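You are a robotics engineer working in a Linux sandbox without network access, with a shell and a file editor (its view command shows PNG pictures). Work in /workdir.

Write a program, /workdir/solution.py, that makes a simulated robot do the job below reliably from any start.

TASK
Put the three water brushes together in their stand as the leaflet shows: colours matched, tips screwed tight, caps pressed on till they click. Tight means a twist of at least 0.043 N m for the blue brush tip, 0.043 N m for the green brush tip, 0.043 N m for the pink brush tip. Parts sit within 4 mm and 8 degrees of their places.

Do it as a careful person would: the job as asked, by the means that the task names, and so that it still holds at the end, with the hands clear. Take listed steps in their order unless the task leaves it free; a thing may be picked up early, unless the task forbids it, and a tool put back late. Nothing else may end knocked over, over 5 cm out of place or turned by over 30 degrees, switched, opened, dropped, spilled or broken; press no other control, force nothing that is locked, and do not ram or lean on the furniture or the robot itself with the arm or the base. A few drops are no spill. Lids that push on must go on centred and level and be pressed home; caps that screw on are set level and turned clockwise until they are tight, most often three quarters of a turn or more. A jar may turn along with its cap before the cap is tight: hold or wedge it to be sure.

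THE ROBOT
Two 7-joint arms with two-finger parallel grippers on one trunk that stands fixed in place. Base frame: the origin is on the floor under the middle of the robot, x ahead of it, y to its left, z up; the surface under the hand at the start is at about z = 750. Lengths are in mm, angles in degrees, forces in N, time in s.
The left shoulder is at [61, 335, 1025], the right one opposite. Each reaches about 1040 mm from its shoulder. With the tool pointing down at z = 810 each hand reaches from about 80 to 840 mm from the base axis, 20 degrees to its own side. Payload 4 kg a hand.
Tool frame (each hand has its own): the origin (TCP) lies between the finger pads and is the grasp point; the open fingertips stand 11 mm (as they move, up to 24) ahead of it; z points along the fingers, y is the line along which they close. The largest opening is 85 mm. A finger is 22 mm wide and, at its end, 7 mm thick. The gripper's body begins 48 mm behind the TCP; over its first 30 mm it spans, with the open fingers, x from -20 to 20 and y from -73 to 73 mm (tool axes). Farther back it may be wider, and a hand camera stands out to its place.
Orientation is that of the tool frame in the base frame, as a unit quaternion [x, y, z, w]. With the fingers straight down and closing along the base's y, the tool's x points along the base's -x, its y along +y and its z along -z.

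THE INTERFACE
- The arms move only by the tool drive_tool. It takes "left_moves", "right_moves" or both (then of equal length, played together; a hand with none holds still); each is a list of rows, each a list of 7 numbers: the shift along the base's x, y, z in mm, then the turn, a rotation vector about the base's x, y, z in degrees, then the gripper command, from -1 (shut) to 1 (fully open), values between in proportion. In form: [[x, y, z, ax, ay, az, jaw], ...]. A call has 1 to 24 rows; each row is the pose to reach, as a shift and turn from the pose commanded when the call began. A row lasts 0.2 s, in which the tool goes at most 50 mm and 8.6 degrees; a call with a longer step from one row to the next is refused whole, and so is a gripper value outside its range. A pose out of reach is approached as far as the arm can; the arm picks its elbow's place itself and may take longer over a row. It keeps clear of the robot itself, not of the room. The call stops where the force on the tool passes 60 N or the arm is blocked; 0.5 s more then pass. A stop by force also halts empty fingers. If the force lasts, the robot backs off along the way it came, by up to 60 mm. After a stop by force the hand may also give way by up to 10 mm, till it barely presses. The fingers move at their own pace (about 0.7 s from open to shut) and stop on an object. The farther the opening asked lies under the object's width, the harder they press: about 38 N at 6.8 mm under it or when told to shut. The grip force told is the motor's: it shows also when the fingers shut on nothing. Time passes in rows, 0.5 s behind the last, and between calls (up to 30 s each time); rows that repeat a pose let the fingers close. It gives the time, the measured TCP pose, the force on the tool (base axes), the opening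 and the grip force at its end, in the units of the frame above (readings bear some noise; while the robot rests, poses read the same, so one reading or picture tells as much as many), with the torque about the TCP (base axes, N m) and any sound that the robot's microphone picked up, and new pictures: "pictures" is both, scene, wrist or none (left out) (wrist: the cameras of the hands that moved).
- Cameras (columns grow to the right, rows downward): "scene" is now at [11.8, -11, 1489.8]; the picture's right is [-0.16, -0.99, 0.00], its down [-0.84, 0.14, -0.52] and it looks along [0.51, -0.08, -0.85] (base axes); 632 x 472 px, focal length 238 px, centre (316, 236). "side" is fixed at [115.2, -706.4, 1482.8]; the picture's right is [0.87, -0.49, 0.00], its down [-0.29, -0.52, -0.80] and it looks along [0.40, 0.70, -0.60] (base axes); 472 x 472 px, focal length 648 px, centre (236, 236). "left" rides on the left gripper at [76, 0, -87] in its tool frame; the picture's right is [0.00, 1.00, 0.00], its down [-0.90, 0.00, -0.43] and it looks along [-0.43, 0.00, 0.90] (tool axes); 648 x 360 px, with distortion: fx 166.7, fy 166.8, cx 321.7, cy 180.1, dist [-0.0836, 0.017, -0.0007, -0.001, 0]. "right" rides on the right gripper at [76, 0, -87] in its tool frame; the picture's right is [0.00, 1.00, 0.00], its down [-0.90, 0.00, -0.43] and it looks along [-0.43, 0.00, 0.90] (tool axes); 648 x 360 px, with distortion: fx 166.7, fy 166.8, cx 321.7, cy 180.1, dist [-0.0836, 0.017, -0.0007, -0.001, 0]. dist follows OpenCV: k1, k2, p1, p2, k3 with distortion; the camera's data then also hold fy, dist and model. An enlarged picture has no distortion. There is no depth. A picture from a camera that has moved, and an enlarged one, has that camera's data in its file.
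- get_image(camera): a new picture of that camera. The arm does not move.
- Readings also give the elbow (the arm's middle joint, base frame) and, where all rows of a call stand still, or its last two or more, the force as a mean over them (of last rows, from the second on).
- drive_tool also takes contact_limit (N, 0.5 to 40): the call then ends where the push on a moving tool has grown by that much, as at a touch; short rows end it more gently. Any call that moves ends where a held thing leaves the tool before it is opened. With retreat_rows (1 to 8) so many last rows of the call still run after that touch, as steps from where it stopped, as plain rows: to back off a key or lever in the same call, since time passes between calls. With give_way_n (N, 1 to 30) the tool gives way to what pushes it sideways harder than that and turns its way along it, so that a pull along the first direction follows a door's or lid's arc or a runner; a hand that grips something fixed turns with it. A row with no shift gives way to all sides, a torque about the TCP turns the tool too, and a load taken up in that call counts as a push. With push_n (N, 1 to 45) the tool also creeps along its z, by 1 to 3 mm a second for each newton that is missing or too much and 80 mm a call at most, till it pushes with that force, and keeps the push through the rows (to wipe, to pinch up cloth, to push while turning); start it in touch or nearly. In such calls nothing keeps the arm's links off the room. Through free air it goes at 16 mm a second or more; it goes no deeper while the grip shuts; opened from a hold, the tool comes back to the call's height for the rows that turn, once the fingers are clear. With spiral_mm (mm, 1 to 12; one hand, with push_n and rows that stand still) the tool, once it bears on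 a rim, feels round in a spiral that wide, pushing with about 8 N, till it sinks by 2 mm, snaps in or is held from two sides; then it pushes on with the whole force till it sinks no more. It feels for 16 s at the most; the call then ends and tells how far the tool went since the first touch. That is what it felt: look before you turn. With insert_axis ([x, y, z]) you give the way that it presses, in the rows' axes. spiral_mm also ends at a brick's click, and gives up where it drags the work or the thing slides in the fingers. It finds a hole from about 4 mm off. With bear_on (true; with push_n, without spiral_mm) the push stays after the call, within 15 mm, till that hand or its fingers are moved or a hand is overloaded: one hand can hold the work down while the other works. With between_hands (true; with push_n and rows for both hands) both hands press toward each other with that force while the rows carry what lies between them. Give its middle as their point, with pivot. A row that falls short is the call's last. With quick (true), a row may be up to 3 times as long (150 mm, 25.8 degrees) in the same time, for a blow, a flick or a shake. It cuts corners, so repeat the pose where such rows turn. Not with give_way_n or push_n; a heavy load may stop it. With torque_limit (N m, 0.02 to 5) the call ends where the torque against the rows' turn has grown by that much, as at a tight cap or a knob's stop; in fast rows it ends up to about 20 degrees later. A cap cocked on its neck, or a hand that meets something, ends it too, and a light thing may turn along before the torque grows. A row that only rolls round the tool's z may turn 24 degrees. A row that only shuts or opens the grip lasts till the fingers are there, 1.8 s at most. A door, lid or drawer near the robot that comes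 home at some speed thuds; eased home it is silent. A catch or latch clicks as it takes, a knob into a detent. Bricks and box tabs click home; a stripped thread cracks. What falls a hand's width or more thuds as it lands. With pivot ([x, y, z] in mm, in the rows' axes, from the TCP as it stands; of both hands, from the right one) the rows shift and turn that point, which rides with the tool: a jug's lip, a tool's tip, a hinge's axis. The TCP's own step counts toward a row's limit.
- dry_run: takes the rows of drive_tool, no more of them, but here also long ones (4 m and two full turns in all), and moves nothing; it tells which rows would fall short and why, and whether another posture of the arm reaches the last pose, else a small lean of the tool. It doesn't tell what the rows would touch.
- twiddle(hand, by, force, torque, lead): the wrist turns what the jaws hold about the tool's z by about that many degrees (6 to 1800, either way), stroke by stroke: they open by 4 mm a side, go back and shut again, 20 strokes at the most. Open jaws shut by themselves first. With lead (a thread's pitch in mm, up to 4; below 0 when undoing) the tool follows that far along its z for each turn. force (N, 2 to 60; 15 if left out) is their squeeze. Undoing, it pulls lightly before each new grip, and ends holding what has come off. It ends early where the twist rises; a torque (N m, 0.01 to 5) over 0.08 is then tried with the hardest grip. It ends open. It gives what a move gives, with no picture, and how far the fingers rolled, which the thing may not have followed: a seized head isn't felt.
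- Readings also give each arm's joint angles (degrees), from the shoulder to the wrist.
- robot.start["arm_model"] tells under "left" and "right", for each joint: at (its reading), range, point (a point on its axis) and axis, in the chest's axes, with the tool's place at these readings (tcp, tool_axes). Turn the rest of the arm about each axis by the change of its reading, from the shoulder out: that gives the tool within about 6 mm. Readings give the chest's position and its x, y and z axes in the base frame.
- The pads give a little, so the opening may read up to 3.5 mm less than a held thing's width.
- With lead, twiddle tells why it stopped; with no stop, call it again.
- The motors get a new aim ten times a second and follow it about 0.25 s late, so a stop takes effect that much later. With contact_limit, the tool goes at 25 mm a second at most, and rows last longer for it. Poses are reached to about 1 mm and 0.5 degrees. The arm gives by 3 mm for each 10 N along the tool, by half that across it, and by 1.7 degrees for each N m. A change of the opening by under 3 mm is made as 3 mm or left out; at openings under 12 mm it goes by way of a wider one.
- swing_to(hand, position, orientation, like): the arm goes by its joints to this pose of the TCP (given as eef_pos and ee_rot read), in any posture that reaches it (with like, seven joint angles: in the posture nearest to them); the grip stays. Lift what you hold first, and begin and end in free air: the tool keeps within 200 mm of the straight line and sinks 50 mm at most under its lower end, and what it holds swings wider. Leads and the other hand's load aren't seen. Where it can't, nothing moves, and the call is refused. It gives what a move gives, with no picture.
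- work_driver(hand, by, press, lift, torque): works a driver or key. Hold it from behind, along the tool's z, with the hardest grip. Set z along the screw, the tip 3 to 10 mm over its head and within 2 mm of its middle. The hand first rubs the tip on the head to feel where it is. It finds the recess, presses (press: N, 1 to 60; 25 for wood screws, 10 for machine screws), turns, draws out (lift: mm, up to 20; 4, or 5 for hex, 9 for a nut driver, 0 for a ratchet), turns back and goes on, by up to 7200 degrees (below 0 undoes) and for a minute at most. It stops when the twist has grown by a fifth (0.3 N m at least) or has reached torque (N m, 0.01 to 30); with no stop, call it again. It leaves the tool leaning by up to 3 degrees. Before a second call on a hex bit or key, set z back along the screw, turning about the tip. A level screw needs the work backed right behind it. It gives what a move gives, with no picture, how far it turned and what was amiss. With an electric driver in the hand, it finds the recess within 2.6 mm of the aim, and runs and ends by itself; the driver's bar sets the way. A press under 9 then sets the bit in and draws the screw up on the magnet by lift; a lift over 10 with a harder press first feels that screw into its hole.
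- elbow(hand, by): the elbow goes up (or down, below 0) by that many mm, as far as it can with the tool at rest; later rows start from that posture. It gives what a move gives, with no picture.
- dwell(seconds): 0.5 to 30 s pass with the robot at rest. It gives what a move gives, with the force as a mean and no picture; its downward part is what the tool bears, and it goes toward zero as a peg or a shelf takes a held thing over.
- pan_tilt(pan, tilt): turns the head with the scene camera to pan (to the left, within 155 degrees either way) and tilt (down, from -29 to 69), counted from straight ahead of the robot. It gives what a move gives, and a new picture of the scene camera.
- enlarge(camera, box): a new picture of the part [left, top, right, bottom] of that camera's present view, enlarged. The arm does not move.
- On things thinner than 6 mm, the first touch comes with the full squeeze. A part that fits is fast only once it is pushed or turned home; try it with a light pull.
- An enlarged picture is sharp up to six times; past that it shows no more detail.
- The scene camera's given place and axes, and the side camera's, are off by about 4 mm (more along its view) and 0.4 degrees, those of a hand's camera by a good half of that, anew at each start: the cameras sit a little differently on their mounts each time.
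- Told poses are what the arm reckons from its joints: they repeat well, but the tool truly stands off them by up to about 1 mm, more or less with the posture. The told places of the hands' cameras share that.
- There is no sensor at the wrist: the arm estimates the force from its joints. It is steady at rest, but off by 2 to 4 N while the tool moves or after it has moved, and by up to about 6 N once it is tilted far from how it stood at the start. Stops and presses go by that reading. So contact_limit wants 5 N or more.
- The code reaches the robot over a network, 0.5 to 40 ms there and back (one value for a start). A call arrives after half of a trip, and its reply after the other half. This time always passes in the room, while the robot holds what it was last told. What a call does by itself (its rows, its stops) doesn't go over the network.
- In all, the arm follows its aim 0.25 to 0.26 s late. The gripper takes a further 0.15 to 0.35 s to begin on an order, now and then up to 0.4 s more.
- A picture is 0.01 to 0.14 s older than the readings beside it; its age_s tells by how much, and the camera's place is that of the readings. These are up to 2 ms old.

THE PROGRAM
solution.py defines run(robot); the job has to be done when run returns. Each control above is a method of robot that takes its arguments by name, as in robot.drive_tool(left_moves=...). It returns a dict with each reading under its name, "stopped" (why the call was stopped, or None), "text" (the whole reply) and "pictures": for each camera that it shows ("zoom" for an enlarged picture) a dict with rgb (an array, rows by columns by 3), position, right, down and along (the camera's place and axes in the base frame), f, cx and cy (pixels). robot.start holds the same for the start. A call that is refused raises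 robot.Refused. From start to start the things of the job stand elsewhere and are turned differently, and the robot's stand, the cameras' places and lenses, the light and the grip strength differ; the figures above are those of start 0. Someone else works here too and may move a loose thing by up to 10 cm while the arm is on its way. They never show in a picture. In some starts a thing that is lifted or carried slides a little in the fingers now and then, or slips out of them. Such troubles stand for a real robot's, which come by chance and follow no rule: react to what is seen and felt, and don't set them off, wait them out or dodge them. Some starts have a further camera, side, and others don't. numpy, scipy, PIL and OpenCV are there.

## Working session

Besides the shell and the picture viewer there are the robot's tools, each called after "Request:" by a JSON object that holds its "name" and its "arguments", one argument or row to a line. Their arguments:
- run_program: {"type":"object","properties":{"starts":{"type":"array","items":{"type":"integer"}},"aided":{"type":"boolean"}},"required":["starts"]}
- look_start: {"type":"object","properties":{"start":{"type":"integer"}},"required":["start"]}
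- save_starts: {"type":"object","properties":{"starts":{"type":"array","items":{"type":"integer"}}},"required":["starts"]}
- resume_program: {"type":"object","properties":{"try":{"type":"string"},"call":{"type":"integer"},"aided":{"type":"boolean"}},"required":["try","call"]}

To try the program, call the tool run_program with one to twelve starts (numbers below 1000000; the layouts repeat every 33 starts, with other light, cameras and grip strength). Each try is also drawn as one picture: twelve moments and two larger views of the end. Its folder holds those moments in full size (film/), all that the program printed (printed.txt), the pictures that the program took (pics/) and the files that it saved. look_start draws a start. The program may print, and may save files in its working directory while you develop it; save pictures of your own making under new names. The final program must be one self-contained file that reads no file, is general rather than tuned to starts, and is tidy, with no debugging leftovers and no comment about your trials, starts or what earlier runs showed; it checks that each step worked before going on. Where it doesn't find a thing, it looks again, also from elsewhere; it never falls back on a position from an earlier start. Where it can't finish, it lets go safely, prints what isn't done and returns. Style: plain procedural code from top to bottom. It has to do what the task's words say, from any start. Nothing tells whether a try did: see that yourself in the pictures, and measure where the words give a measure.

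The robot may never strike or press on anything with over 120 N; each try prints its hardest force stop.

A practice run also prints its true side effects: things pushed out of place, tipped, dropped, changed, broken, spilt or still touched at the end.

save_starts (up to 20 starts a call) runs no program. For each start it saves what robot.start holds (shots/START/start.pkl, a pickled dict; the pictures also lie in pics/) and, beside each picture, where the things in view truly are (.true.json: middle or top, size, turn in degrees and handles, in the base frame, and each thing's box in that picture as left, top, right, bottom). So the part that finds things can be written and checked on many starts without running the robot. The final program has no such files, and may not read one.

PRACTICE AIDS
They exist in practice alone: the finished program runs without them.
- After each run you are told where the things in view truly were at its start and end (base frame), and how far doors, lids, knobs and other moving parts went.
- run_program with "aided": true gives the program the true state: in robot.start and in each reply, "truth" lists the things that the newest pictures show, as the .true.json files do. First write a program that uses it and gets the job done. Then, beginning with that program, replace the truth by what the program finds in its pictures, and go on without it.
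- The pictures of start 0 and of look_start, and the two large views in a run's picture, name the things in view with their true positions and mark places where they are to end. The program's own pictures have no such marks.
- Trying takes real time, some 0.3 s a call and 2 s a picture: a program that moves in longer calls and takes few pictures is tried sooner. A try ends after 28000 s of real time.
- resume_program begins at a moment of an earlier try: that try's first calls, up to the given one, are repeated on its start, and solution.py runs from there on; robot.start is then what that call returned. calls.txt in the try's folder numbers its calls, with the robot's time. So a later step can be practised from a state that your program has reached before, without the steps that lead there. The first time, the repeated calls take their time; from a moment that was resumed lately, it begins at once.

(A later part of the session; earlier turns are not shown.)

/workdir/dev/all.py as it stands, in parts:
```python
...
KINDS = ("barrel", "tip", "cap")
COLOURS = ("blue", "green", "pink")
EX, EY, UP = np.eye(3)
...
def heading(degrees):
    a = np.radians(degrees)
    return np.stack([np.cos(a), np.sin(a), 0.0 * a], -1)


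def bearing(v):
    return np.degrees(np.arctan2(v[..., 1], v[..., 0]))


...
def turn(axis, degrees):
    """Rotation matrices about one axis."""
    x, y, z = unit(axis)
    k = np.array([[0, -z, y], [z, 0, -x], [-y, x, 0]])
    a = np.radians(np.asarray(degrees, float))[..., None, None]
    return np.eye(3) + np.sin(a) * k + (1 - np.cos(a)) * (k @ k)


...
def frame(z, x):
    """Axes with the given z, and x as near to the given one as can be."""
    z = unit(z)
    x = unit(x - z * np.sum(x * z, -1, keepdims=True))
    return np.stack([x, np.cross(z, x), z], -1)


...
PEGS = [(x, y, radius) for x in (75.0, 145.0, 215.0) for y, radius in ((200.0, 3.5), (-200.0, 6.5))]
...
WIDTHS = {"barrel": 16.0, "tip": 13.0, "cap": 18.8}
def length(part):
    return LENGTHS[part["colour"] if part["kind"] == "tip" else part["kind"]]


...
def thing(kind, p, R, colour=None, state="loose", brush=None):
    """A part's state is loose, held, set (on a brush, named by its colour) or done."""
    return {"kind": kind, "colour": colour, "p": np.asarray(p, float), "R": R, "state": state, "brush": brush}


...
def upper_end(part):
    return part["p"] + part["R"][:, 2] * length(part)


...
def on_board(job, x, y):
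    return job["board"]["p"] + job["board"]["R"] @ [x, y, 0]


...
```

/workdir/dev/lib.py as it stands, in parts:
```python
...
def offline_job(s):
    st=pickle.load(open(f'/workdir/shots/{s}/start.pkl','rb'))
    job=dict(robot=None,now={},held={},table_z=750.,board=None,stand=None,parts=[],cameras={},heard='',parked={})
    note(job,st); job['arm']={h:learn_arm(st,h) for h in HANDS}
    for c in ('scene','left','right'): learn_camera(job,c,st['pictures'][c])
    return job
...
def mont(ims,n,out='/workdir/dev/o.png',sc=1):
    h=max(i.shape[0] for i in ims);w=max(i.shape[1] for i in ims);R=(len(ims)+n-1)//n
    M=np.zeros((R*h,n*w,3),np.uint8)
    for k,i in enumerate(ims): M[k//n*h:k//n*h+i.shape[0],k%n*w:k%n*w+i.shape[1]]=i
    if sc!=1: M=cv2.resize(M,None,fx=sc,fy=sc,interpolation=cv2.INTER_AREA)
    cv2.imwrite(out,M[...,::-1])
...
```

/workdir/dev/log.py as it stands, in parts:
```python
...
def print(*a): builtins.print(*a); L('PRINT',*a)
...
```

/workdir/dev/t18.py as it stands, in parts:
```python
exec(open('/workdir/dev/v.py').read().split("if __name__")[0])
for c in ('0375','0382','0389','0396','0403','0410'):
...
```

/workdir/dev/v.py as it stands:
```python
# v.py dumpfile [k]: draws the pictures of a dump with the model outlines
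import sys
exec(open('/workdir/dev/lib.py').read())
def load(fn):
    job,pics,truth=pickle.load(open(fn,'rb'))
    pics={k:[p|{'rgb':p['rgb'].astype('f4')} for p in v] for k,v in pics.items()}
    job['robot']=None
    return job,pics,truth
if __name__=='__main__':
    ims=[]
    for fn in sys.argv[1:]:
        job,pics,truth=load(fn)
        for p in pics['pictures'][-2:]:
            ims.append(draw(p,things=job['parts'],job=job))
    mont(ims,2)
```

View /workdir/dev/o.png

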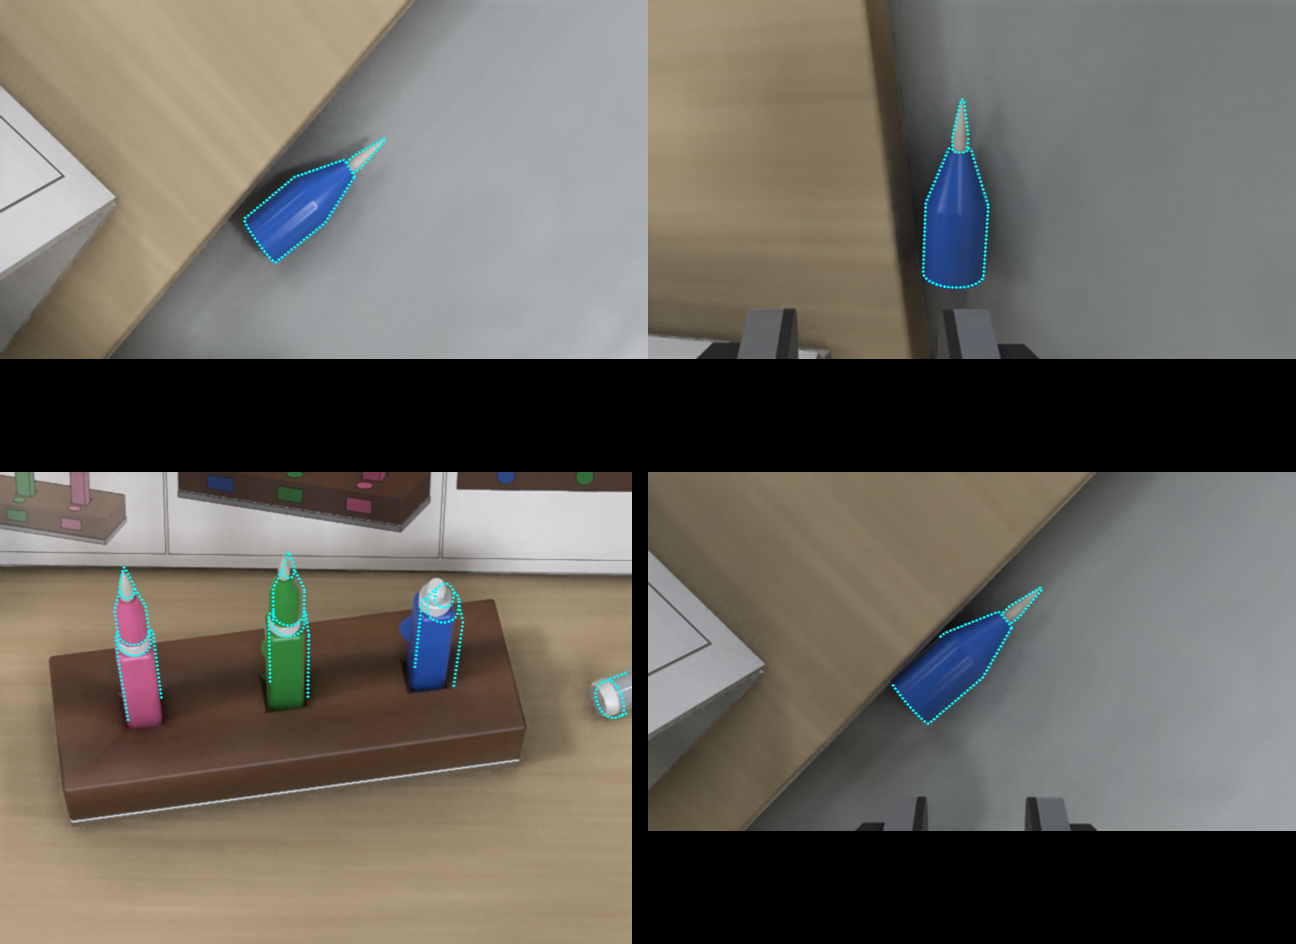

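```bash
cd /workdir && cat dev/t13.py; cat dev/t17.py; cat lay.py | head -40
```

```text
exec(open('/workdir/dev/lib.py').read())
fits=pickle.load(open('/tmp/fits.pkl','rb'))
def goodjob(s):
    job,views,truth=loadjob(s)
    for s2,k,g,c,n in fits:
        if s2==s: job['parts'][k]=g
    job['random']=np.random.default_rng(0)
    for p in job['parts']: p['brush']=None
    b=[t for t in truth if 'board' in t['name']][0]
    job['board']=thing('board',np.array(b['centre'])-260*heading(b['yaw']+90),turn(UP,b['yaw']+90)); job['table_z']=750.; job['stand']['p'][2]=798
    for h in HANDS: job['now'][h+'_joint angles']=job['parked'][h]
    return job
def say(pl,part): return 'NONE' if pl is None else '%s t%d r%d f%d s%d b%.1f o%d %d'%(pl['hand'][0],pl['tilt'],pl['roll'],pl['flip'],pl['spot'],pl['bite'],pl['opening']-WIDTHS[part['kind']],pl['total'])
if sys.argv[0].endswith('t13.py'):
  for s in map(int,sys.argv[1:]):
    job=goodjob(s); out=[]; t0=time.time()
    for part in job['parts']:
        later=finished_job(job,part['kind'])
        pl=plan_pick(later,part,goal_on(later,part['kind'],part['colour'] or 'green'))
        if pl is None or pl['total']>140:
            out.append('%s%s:'%(part['kind'][0],(part['colour'] or ' ')[0])+say(pl,part))
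        if pl is None: out[-1]+=' -> '+say(plan_pick(job,part,goal_aside(job,part),MAKESHIFT),part)
    print(s,' | '.join(out),'%.0fs'%(time.time()-t0),flush=True)
exec(open('/workdir/dev/t13.py').read())
job=goodjob(11); part=[p for p in job['parts'] if p['kind']=='tip' and p['colour']=='blue'][0]
b=job['board']; st=job['stand']
print('board',b['p'],bearing(b['R'][:,0]),'part',middle(part),(middle(part)-b['p'])@b['R'],part['R'][:,2]@b['R'],'in stand frame',(middle(part)-st['p'])@st['R'],part['R'][:,2]@st['R'],'stand',(st['p']-b['p'])@b['R'])
G=grips(job,part,MAKESHIFT); print(len(G))
for g in G[:14]:
    o=[]
    for h in HANDS:
        w,q=postures(job['arm'][h],g['near']+HOVER*UP,g['R']); o.append((len(q),len(approaches(job,h,g['p'],g['R'],g['near']-g['p']+HOVER*UP,g['opening'])[1]), free_room(job,h,q,hand_balls(g['opening']),True).max().round() if len(q) else None))
    print(g['tilt'],g['roll'],g['flip'],g['spot'],g['bite'],round(g['cost']),o)
print(np.diff(job['arm']['left']['points'][[1,3,5,7],2]))
sol=standing_solids(job,part)
for play in (6.5,4,2):
  balls=working_balls(13+2*play)
  for tilt in (0,-15,-30,15):
    for roll in (0,10,-10):
        p,R,top=grip_pose(part,*np.array([[tilt,roll,1,9,4.]]).T)
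        C=p[0]+balls[:,:3]@R[0].T
        d=np.array([distance(C,s)-balls[:,3] for s in sol]); i,j=np.unravel_index(d.argmin(),d.shape)
        print(play,tilt,roll,'gap %.1f'%d.min(),'solid',i,'ball',balls[j].round(),end=' | ')
    print()
import json,glob,pickle,sys
for s in sorted(int(p.split('/')[1]) for p in glob.glob('shots/*')):
    T={}
    for f in glob.glob(f'shots/{s}/pics/*.true.json'):
        for t in json.load(open(f))['things']:
            T[(t['name'],tuple(t['centre']))]=t
    st=pickle.load(open(f'shots/{s}/start.pkl','rb'))
    print('== start',s,list(st['pictures']),st['left_eef_pos'],st['right_eef_pos'],st['chest position'],st['head pan, tilt'],st['left_ee_rot'],st['right_ee_rot'])
    for k,t in sorted(T.items()):
        print('  ',t['name'].replace('water brush ','').replace('brush ',''),[int(v) for v in t['centre']],[int(v) for v in t['size']],t['yaw'],t['tilt'])
```

```bash
cd /workdir && nproc && cat > dev/t19.py <<'EOF'
exec(open('/workdir/dev/v.py').read().split("if __name__")[0])
def truth_job(s):
    "job from the true places (direction of parts unknown -> as given)"
    job=offline_job(s); T={}
    for f in glob.glob(f'shots/{s}/pics/*.true.json'):
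        for t in json.load(open(f))['things']: T[(t['name'],tuple(t['centre']))]=t
    T=list(T.values())
    b=[t for t in T if 'board' in t['name']][0]
    job['board']=thing('board',np.array(b['centre'])-260*heading(b['yaw']+90),turn(UP,b['yaw']+90))
    st=[t for t in T if 'stand' in t['name']][0]
    job['stand']=thing('stand',np.r_[st['centre'][:2],798],turn(UP,st['yaw']+90))
    for t in T:
        for k in KINDS:
            if k in t['name']:
                c=next((c for c in COLOURS if c in t['name']),None) if k!='cap' else None
                a=heading(t['yaw']+90); part=thing(k,[0,0,0],frame(a,UP),c); part['p']=np.array(t['centre'])-a*length(part)/2; job['parts'].append(part)
    return job
if __name__=='__main__':
  ims=[]
  for s in range(20):
    job=truth_job(s); b=job['board']; im=np.full((330,440,3),255,np.uint8)
    px=lambda p: tuple(int(v) for v in (220-((p-b['p'])@b['R'])[1]*.62, 290-((p-b['p'])@b['R'])[0]*.62))
    for poly,col in (([on_board(job,*xy) for xy in ((0,-230),(0,230),(460,230),(460,-230))],(200,180,120)),([on_board(job,*xy) for xy in ((320,-210),(320,210),(460,210),(460,-210))],(220,220,220)),([job['stand']['p']+job['stand']['R']@[x,y,0] for x,y in ((36,105),(36,-105),(-36,-105),(-36,105))],(110,70,40))):
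        cv2.fillPoly(im,[np.array([px(p) for p in poly])],col)
    for x,y,r in PEGS: cv2.circle(im,px(on_board(job,x,y)),int(r*.62+.5),(110,70,40),-1)
    for p in job['parts']: cv2.line(im,px(p['p']+5*p['R'][:,2]),px(upper_end(p)-5*p['R'][:,2]),{'blue':(0,0,255),'green':(0,160,0),'pink':(255,80,160),None:(120,120,120)}[p['colour']],int(WIDTHS[p['kind']]*.62))
    cv2.putText(im,'%d yaw %.0f d %.0f %.0f'%(s,bearing(b['R'][:,0]),b['p'][0],b['p'][1]),(3,320),0,.5,(0,0,0),1); ims.append(im)
  mont(ims,4,sc=.9)
EOF
python3 dev/t19.py
```

```text
2
```

View /workdir/dev/o.png

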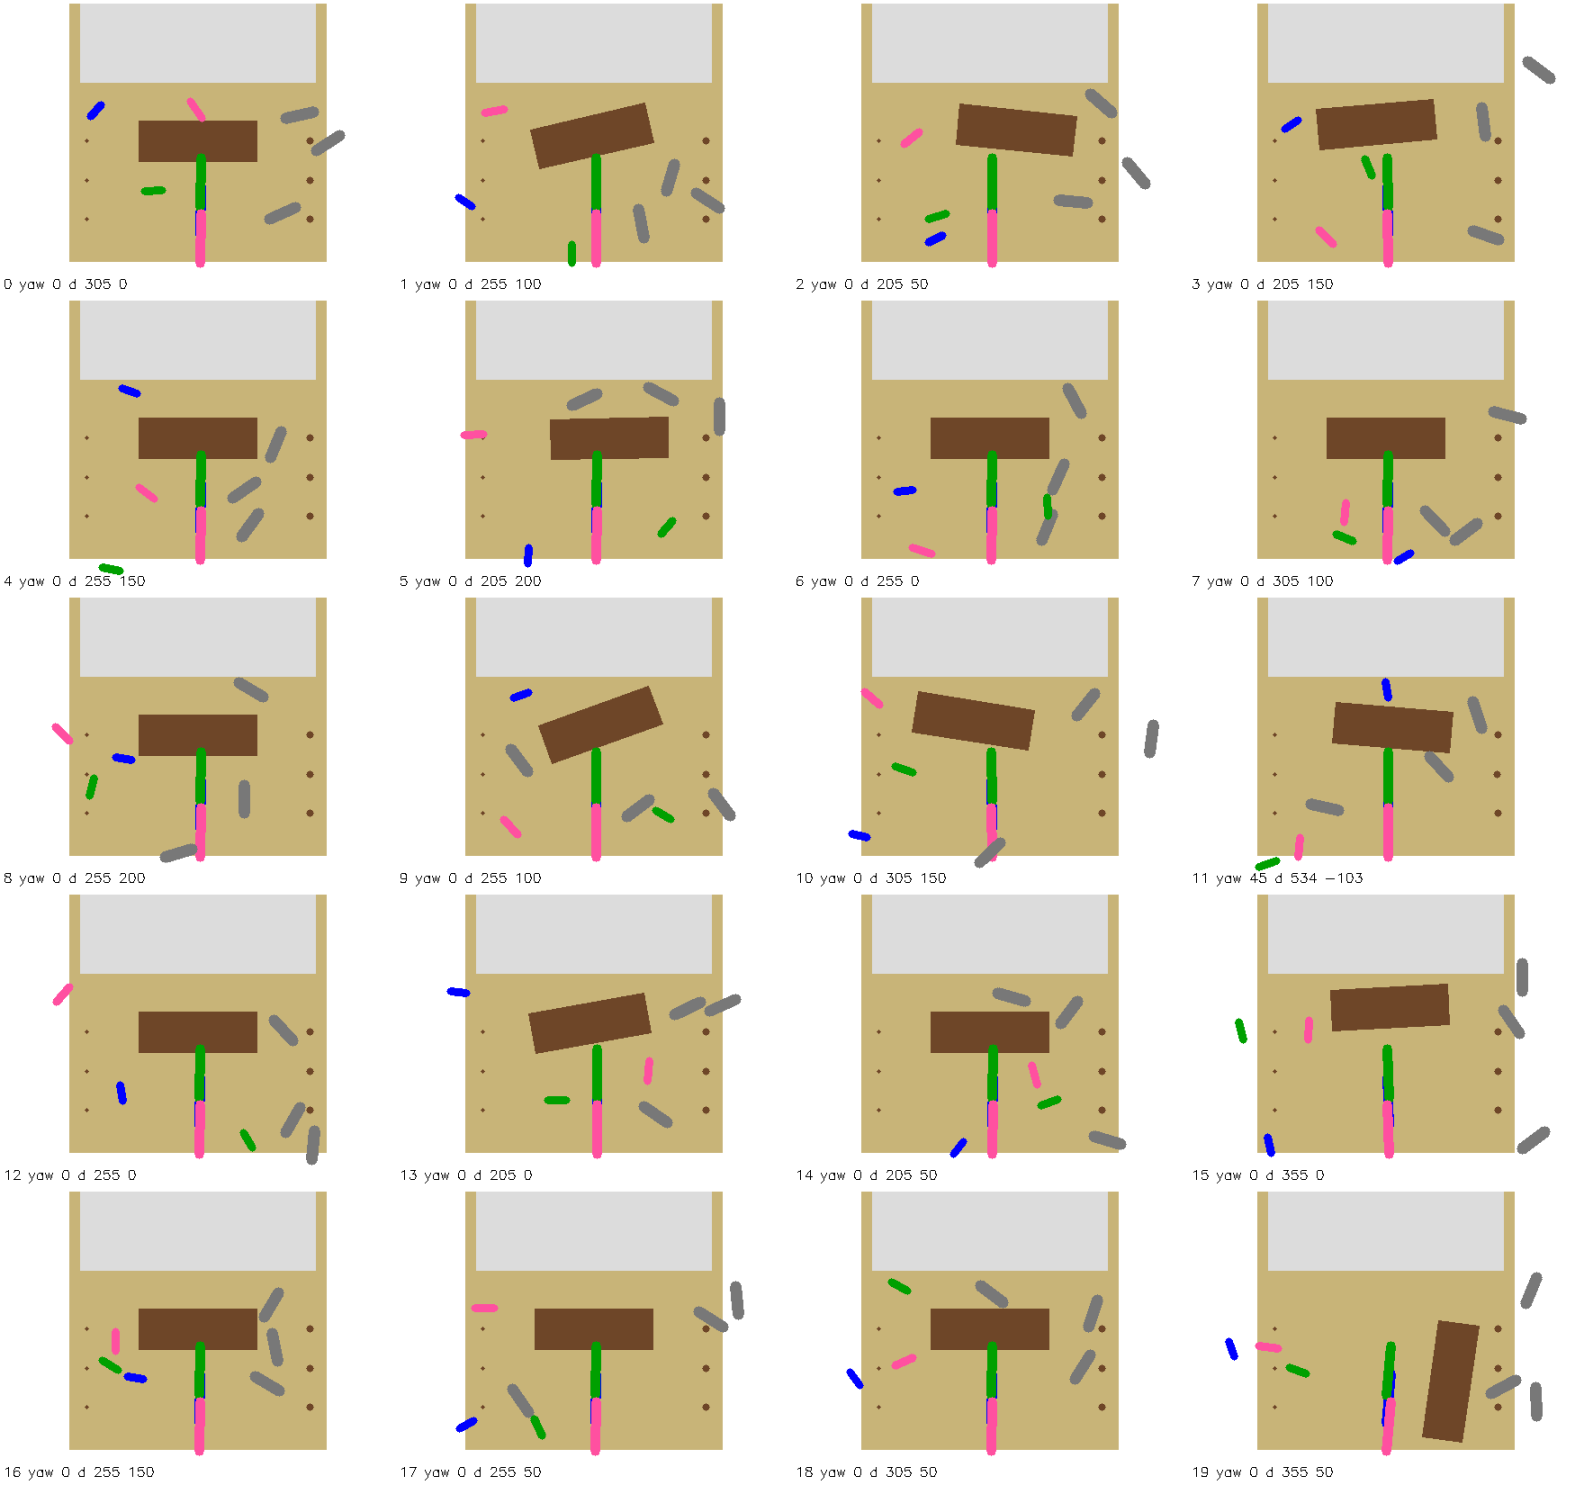

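```bash
cd /workdir && ls /tmp/fits.pkl; python3 dev/t17.py 2>&1 | cut -c1-260 | head -30; python3 - <<'EOF'
import json,glob
for f in glob.glob('/workdir/shots/11/pics/*scene.true.json'):
    for t in json.load(open(f))['things']: print(t['name'],t['centre'],t['size'],t['yaw'])
EOF
```

```text
/tmp/fits.pkl
board [ 534.15 -102.85  762.  ] 45.0 part [744.07 105.25 769.03] [295.59  -1.29   7.03] [ 0.18 -0.98  0.04] in stand frame [ 66.67  14.7  -28.97] [ 0.26 -0.97  0.04] stand [227.95 -10.58  36.  ]
2
15.0 0.0 1.0 12.0 5.0 60 [(0, 0, None), (0, 0, None)]
15.0 0.0 -1.0 12.0 5.0 85 [(0, 0, None), (0, 0, None)]
[420.77 314.39 309.5 ]
6.5 0 0 gap -5.5 solid 7 ball [-4. 29. -7.  4.] | 6.5 0 10 gap -9.6 solid 7 ball [-4. 29. -7.  4.] | 6.5 0 -10 gap -8.5 solid 6 ball [  0. -53. -66.  19.] | 
6.5 -15 0 gap -5.6 solid 7 ball [-4. 29. -7.  4.] | 6.5 -15 10 gap -10.8 solid 7 ball [-4. 29. -7.  4.] | 6.5 -15 -10 gap -6.2 solid 6 ball [  0. -53. -66.  19.] | 
6.5 -30 0 gap -7.3 solid 7 ball [-4. 29. -7.  4.] | 6.5 -30 10 gap -11.5 solid 7 ball [-4. 29. -7.  4.] | 6.5 -30 -10 gap -6.8 solid 6 ball [  0. -53. -66.  19.] | 
6.5 15 0 gap -2.9 solid 7 ball [-4. 29. -7.  4.] | 6.5 15 10 gap -8.4 solid 7 ball [-4. 29. -7.  4.] | 6.5 15 -10 gap -11.0 solid 6 ball [  0. -53. -66.  19.] | 
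4 0 0 gap -3.1 solid 7 ball [-4. 27. -7.  4.] | 4 0 10 gap -7.2 solid 7 ball [-4. 27. -7.  4.] | 4 0 -10 gap -8.0 solid 6 ball [  0. -53. -66.  19.] | 
4 -15 0 gap -4.2 solid 7 ball [-4. 27. -7.  4.] | 4 -15 10 gap -8.4 solid 7 ball [-4. 27. -7.  4.] | 4 -15 -10 gap -5.7 solid 6 ball [  0. -53. -66.  19.] | 
4 -30 0 gap -5.1 solid 7 ball [-4. 27. -7.  4.] | 4 -30 10 gap -10.2 solid 7 ball [ -5.  28. -18.  10.] | 4 -30 -10 gap -6.2 solid 6 ball [  0. -53. -66.  19.] | 
4 15 0 gap -1.7 solid 7 ball [-4. 27. -7.  4.] | 4 15 10 gap -6.6 solid 7 ball [-4. 27. -7.  4.] | 4 15 -10 gap -10.5 solid 6 ball [  0. -53. -66.  19.] | 
2 0 0 gap -1.5 solid 7 ball [ -5.  26. -18.  10.] | 2 0 10 gap -6.7 solid 7 ball [ -5.  26. -18.  10.] | 2 0 -10 gap -7.5 solid 6 ball [  0. -52. -66.  19.] | 
2 -15 0 gap -2.2 solid 7 ball [-4. 25. -7.  4.] | 2 -15 10 gap -6.9 solid 7 ball [ -5.  26. -18.  10.] | 2 -15 -10 gap -5.2 solid 6 ball [  0. -52. -66.  19.] | 
2 -30 0 gap -4.8 solid 7 ball [ -5.  26. -18.  10.] | 2 -30 10 gap -9.9 solid 7 ball [ -5.  26. -18.  10.] | 2 -30 -10 gap -5.8 solid 6 ball [  0. -52. -66.  19.] | 
2 15 0 gap 0.2 solid 7 ball [-4. 25. -7.  4.] | 2 15 10 gap -5.9 solid 7 ball [  5.  26. -18.  10.] | 2 15 -10 gap -10.0 solid 6 ball [  0. -52. -66.  19.] | 
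water brush stand [704.0, 50.0, 780.0] [210.0, 72.0, 36.0] -50.0
blue brush barrel [601.0, -42.0, 770.0] [16.0, 16.0, 99.0] 135.0
green brush barrel [636.0, -7.0, 770.0] [16.0, 16.0, 99.0] 135.0
pink brush barrel [565.0, -77.0, 770.0] [16.0, 16.0, 99.0] 135.0
blue brush tip [745.0, 105.0, 769.0] [13.0, 13.0, 39.0] -36.0
water brush cap [828.0, -41.0, 771.0] [19.0, 18.0, 61.0] -27.0
green brush tip [373.0, 36.0, 755.0] [13.0, 13.0, 43.0] -114.0
water brush cap [713.0, -59.0, 771.0] [19.0, 18.0, 61.0] 178.0
pink brush tip [434.0, 17.0, 768.0] [13.0, 13.0, 46.0] 131.0
water brush cap [517.0, 35.0, 771.0] [19.0, 18.0, 61.0] -149.0
water brush drawing board [718.0, 81.0, 762.0] [460.0, 520.0, 24.0] -45.0
```

```bash
cd /workdir && ls shots/11/pics; cat dev/m.py; python3 dev/m.py dev/o.png 2 shots/11/pics/*scene.png shots/11/pics/*side.png 2>&1 | tail -1
```

```text
000_left.json
000_left.png
000_left.true.json
000_right.json
000_right.png
000_right.true.json
000_scene.json
000_scene.png
000_scene.true.json
000_side.json
000_side.png
000_side.true.json
import sys,cv2,numpy as np,glob,os
# usage: m.py out ncols files...
out,n=sys.argv[1],int(sys.argv[2]); fs=sys.argv[3:]
ims=[cv2.imread(f) for f in fs]
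sc=float(os.environ.get('SC',1))
ims=[cv2.resize(i,None,fx=sc,fy=sc,interpolation=cv2.INTER_AREA if sc<1 else cv2.INTER_CUBIC) for i in ims]
h=max(i.shape[0] for i in ims);w=max(i.shape[1] for i in ims)
R=(len(ims)+n-1)//n
M=np.zeros((R*h,n*w,3),np.uint8)
for k,i in enumerate(ims):
    cv2.putText(i,os.path.basename(fs[k])[:-4],(3,14),0,.5,(0,255,255),1)
    M[k//n*h:k//n*h+i.shape[0],k%n*w:k%n*w+i.shape[1]]=i
cv2.imwrite(out,M)
```

```bash
cd /workdir && grep -h -A2 -E "revised .* b(-|0\.|1\.|2\.)" runs/02[123]*/log.txt | grep -E "revised|taken|PRINT" | cut -c1-120; python3 - <<'EOF'
exec(open('/workdir/dev/v.py').read().split("if __name__")[0])
for c in ('0262','0277','0292'):
    job,pics,truth=load('runs/023_start13/%s_fail.pkl'%c)
    print(job['now']['left_width'],job['now']['left_grip_force'],job['now']['left_eef_pos'],job['now']['left_force'])
EOF
grep -h -B4 "set on" runs/02[123]*/log.txt | grep -B1 -A1 "watch" | awk '/set on/{print prev2} {prev2=prev; prev=$0}' | grep -vc touch;  grep -h -B2 "set on" runs/023_start8/log.txt | cut -c1-150 | head -12
```

```text
 533.3 c244   revised t-15 r-23 f1 s-4 b2.5 o8
 541.6 c250  taken pink tip w 12.3 f 17.2 [-2.  -0.  23.6] [9.7 0.  2.6]
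 551.3 c258   revised t0 r23 f1 s12 b-1.5 o8
 557.6 c262  PRINT The tip of the blue brush: the fingers missed the blue tip.
 570.0 c272   revised t0 r28 f1 s9 b-2.5 o4
 576.9 c277  PRINT The tip of the blue brush: the fingers missed the blue tip.
 589.8 c287   revised t0 r28 f1 s9 b-2.5 o4
 597.1 c292  PRINT The tip of the blue brush: the fingers missed the blue tip.
 610.1 c302   revised t0 r28 f1 s9 b-2.5 o4
 617.9 c307  PRINT The tip of the blue brush: the fingers missed the blue tip.
 630.8 c317   revised t0 r23 f1 s9 b-2.0 o13
 637.3 c321  PRINT The tip of the blue brush: the fingers missed the blue tip.
 649.8 c331   revised t0 r23 f1 s9 b-2.5 o13
 656.4 c335  PRINT The tip of the blue brush: the fingers missed the blue tip.
 765.4 c354   revised t0 r-17 f1 s32 b1.5 o13
 774.5 c360  taken cap w 17.9 f 19.2 [-31.7  -0.   23.1] [10.  0. -0.]
 522.1 c239   revised t-15 r17 f1 s-4 b2.5 o13
 530.6 c245  taken pink tip w 12.5 f 18.9 [-2.6  0.  23.4] [ 9.7 -0.   2.6]
8.9 1.5 [499.5, 249.7, 781.9] [-0.9, -2.2, 4.7]
9.2 0.7 [503.1, 250.8, 780.5] [0.3, -0.5, 1.7]
8.9 1.6 [503.9, 250.6, 780.9] [-0.5, -1.5, 3.6]
60
  67.8 c53    watch m 0.77 0.64 off [-0.2 -0.4 36.8] grip [-54.2   1.5  43.5] [ 9.4 -0.1 -3.5] err[-0.7 -2.1 -0.8] tilt 0/0 | tgt err[-0.7 -1.8 -0.1] 
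  72.2 c57    watch m 0.76 0.57 off [-0.2  0.2  0.3] grip [-54.2   1.4  43.7] [ 9.4 -0.  -3.5] err[-1.1 -1.5 -0.4] tilt 0/0 | tgt err[-0.9 -1.9 -0.3] 
  75.6 c59   set on green
--
 111.2 c86    watch m 0.78 0.65 off [-1.5 -0.5 35.9] grip [-46.3   1.5  53.2] [ 8.6 -0.1 -5.1] err[-1.  -1.6 -0.7] tilt 0/0 | tgt err[-1.2 -2.  -0.1] 
 115.7 c90    watch m 0.76 0.65 off [ 0.2 -0.2 -0.2] grip [-46.5   1.5  53.1] [ 8.6 -0.  -5.1] err[-0.9 -1.8 -0.7] tilt 0/0 | tgt err[-1.4 -1.9 -0.1] 
 119.8 c92   set on blue
--
 158.6 c118   watch m 0.71 0.70 off [ 0.3  1.  36.7] grip [-39.7  -0.   58. ] [ 7.7  0.  -6.4] err[ 0.7 -0.5  0.4] tilt 0/0 | tgt err[ 0.5 -0.6  0.1] 
 163.2 c122   watch m 0.69 0.70 off [ 0.4 -0.2  0.7] grip [-39.7   0.   57.7] [ 7.7  0.  -6.4] err[ 0.5 -0.7  0.4] tilt 0/0 | tgt err[ 0.4 -0.6  0.2] 
 167.4 c124  set on pink
--
```

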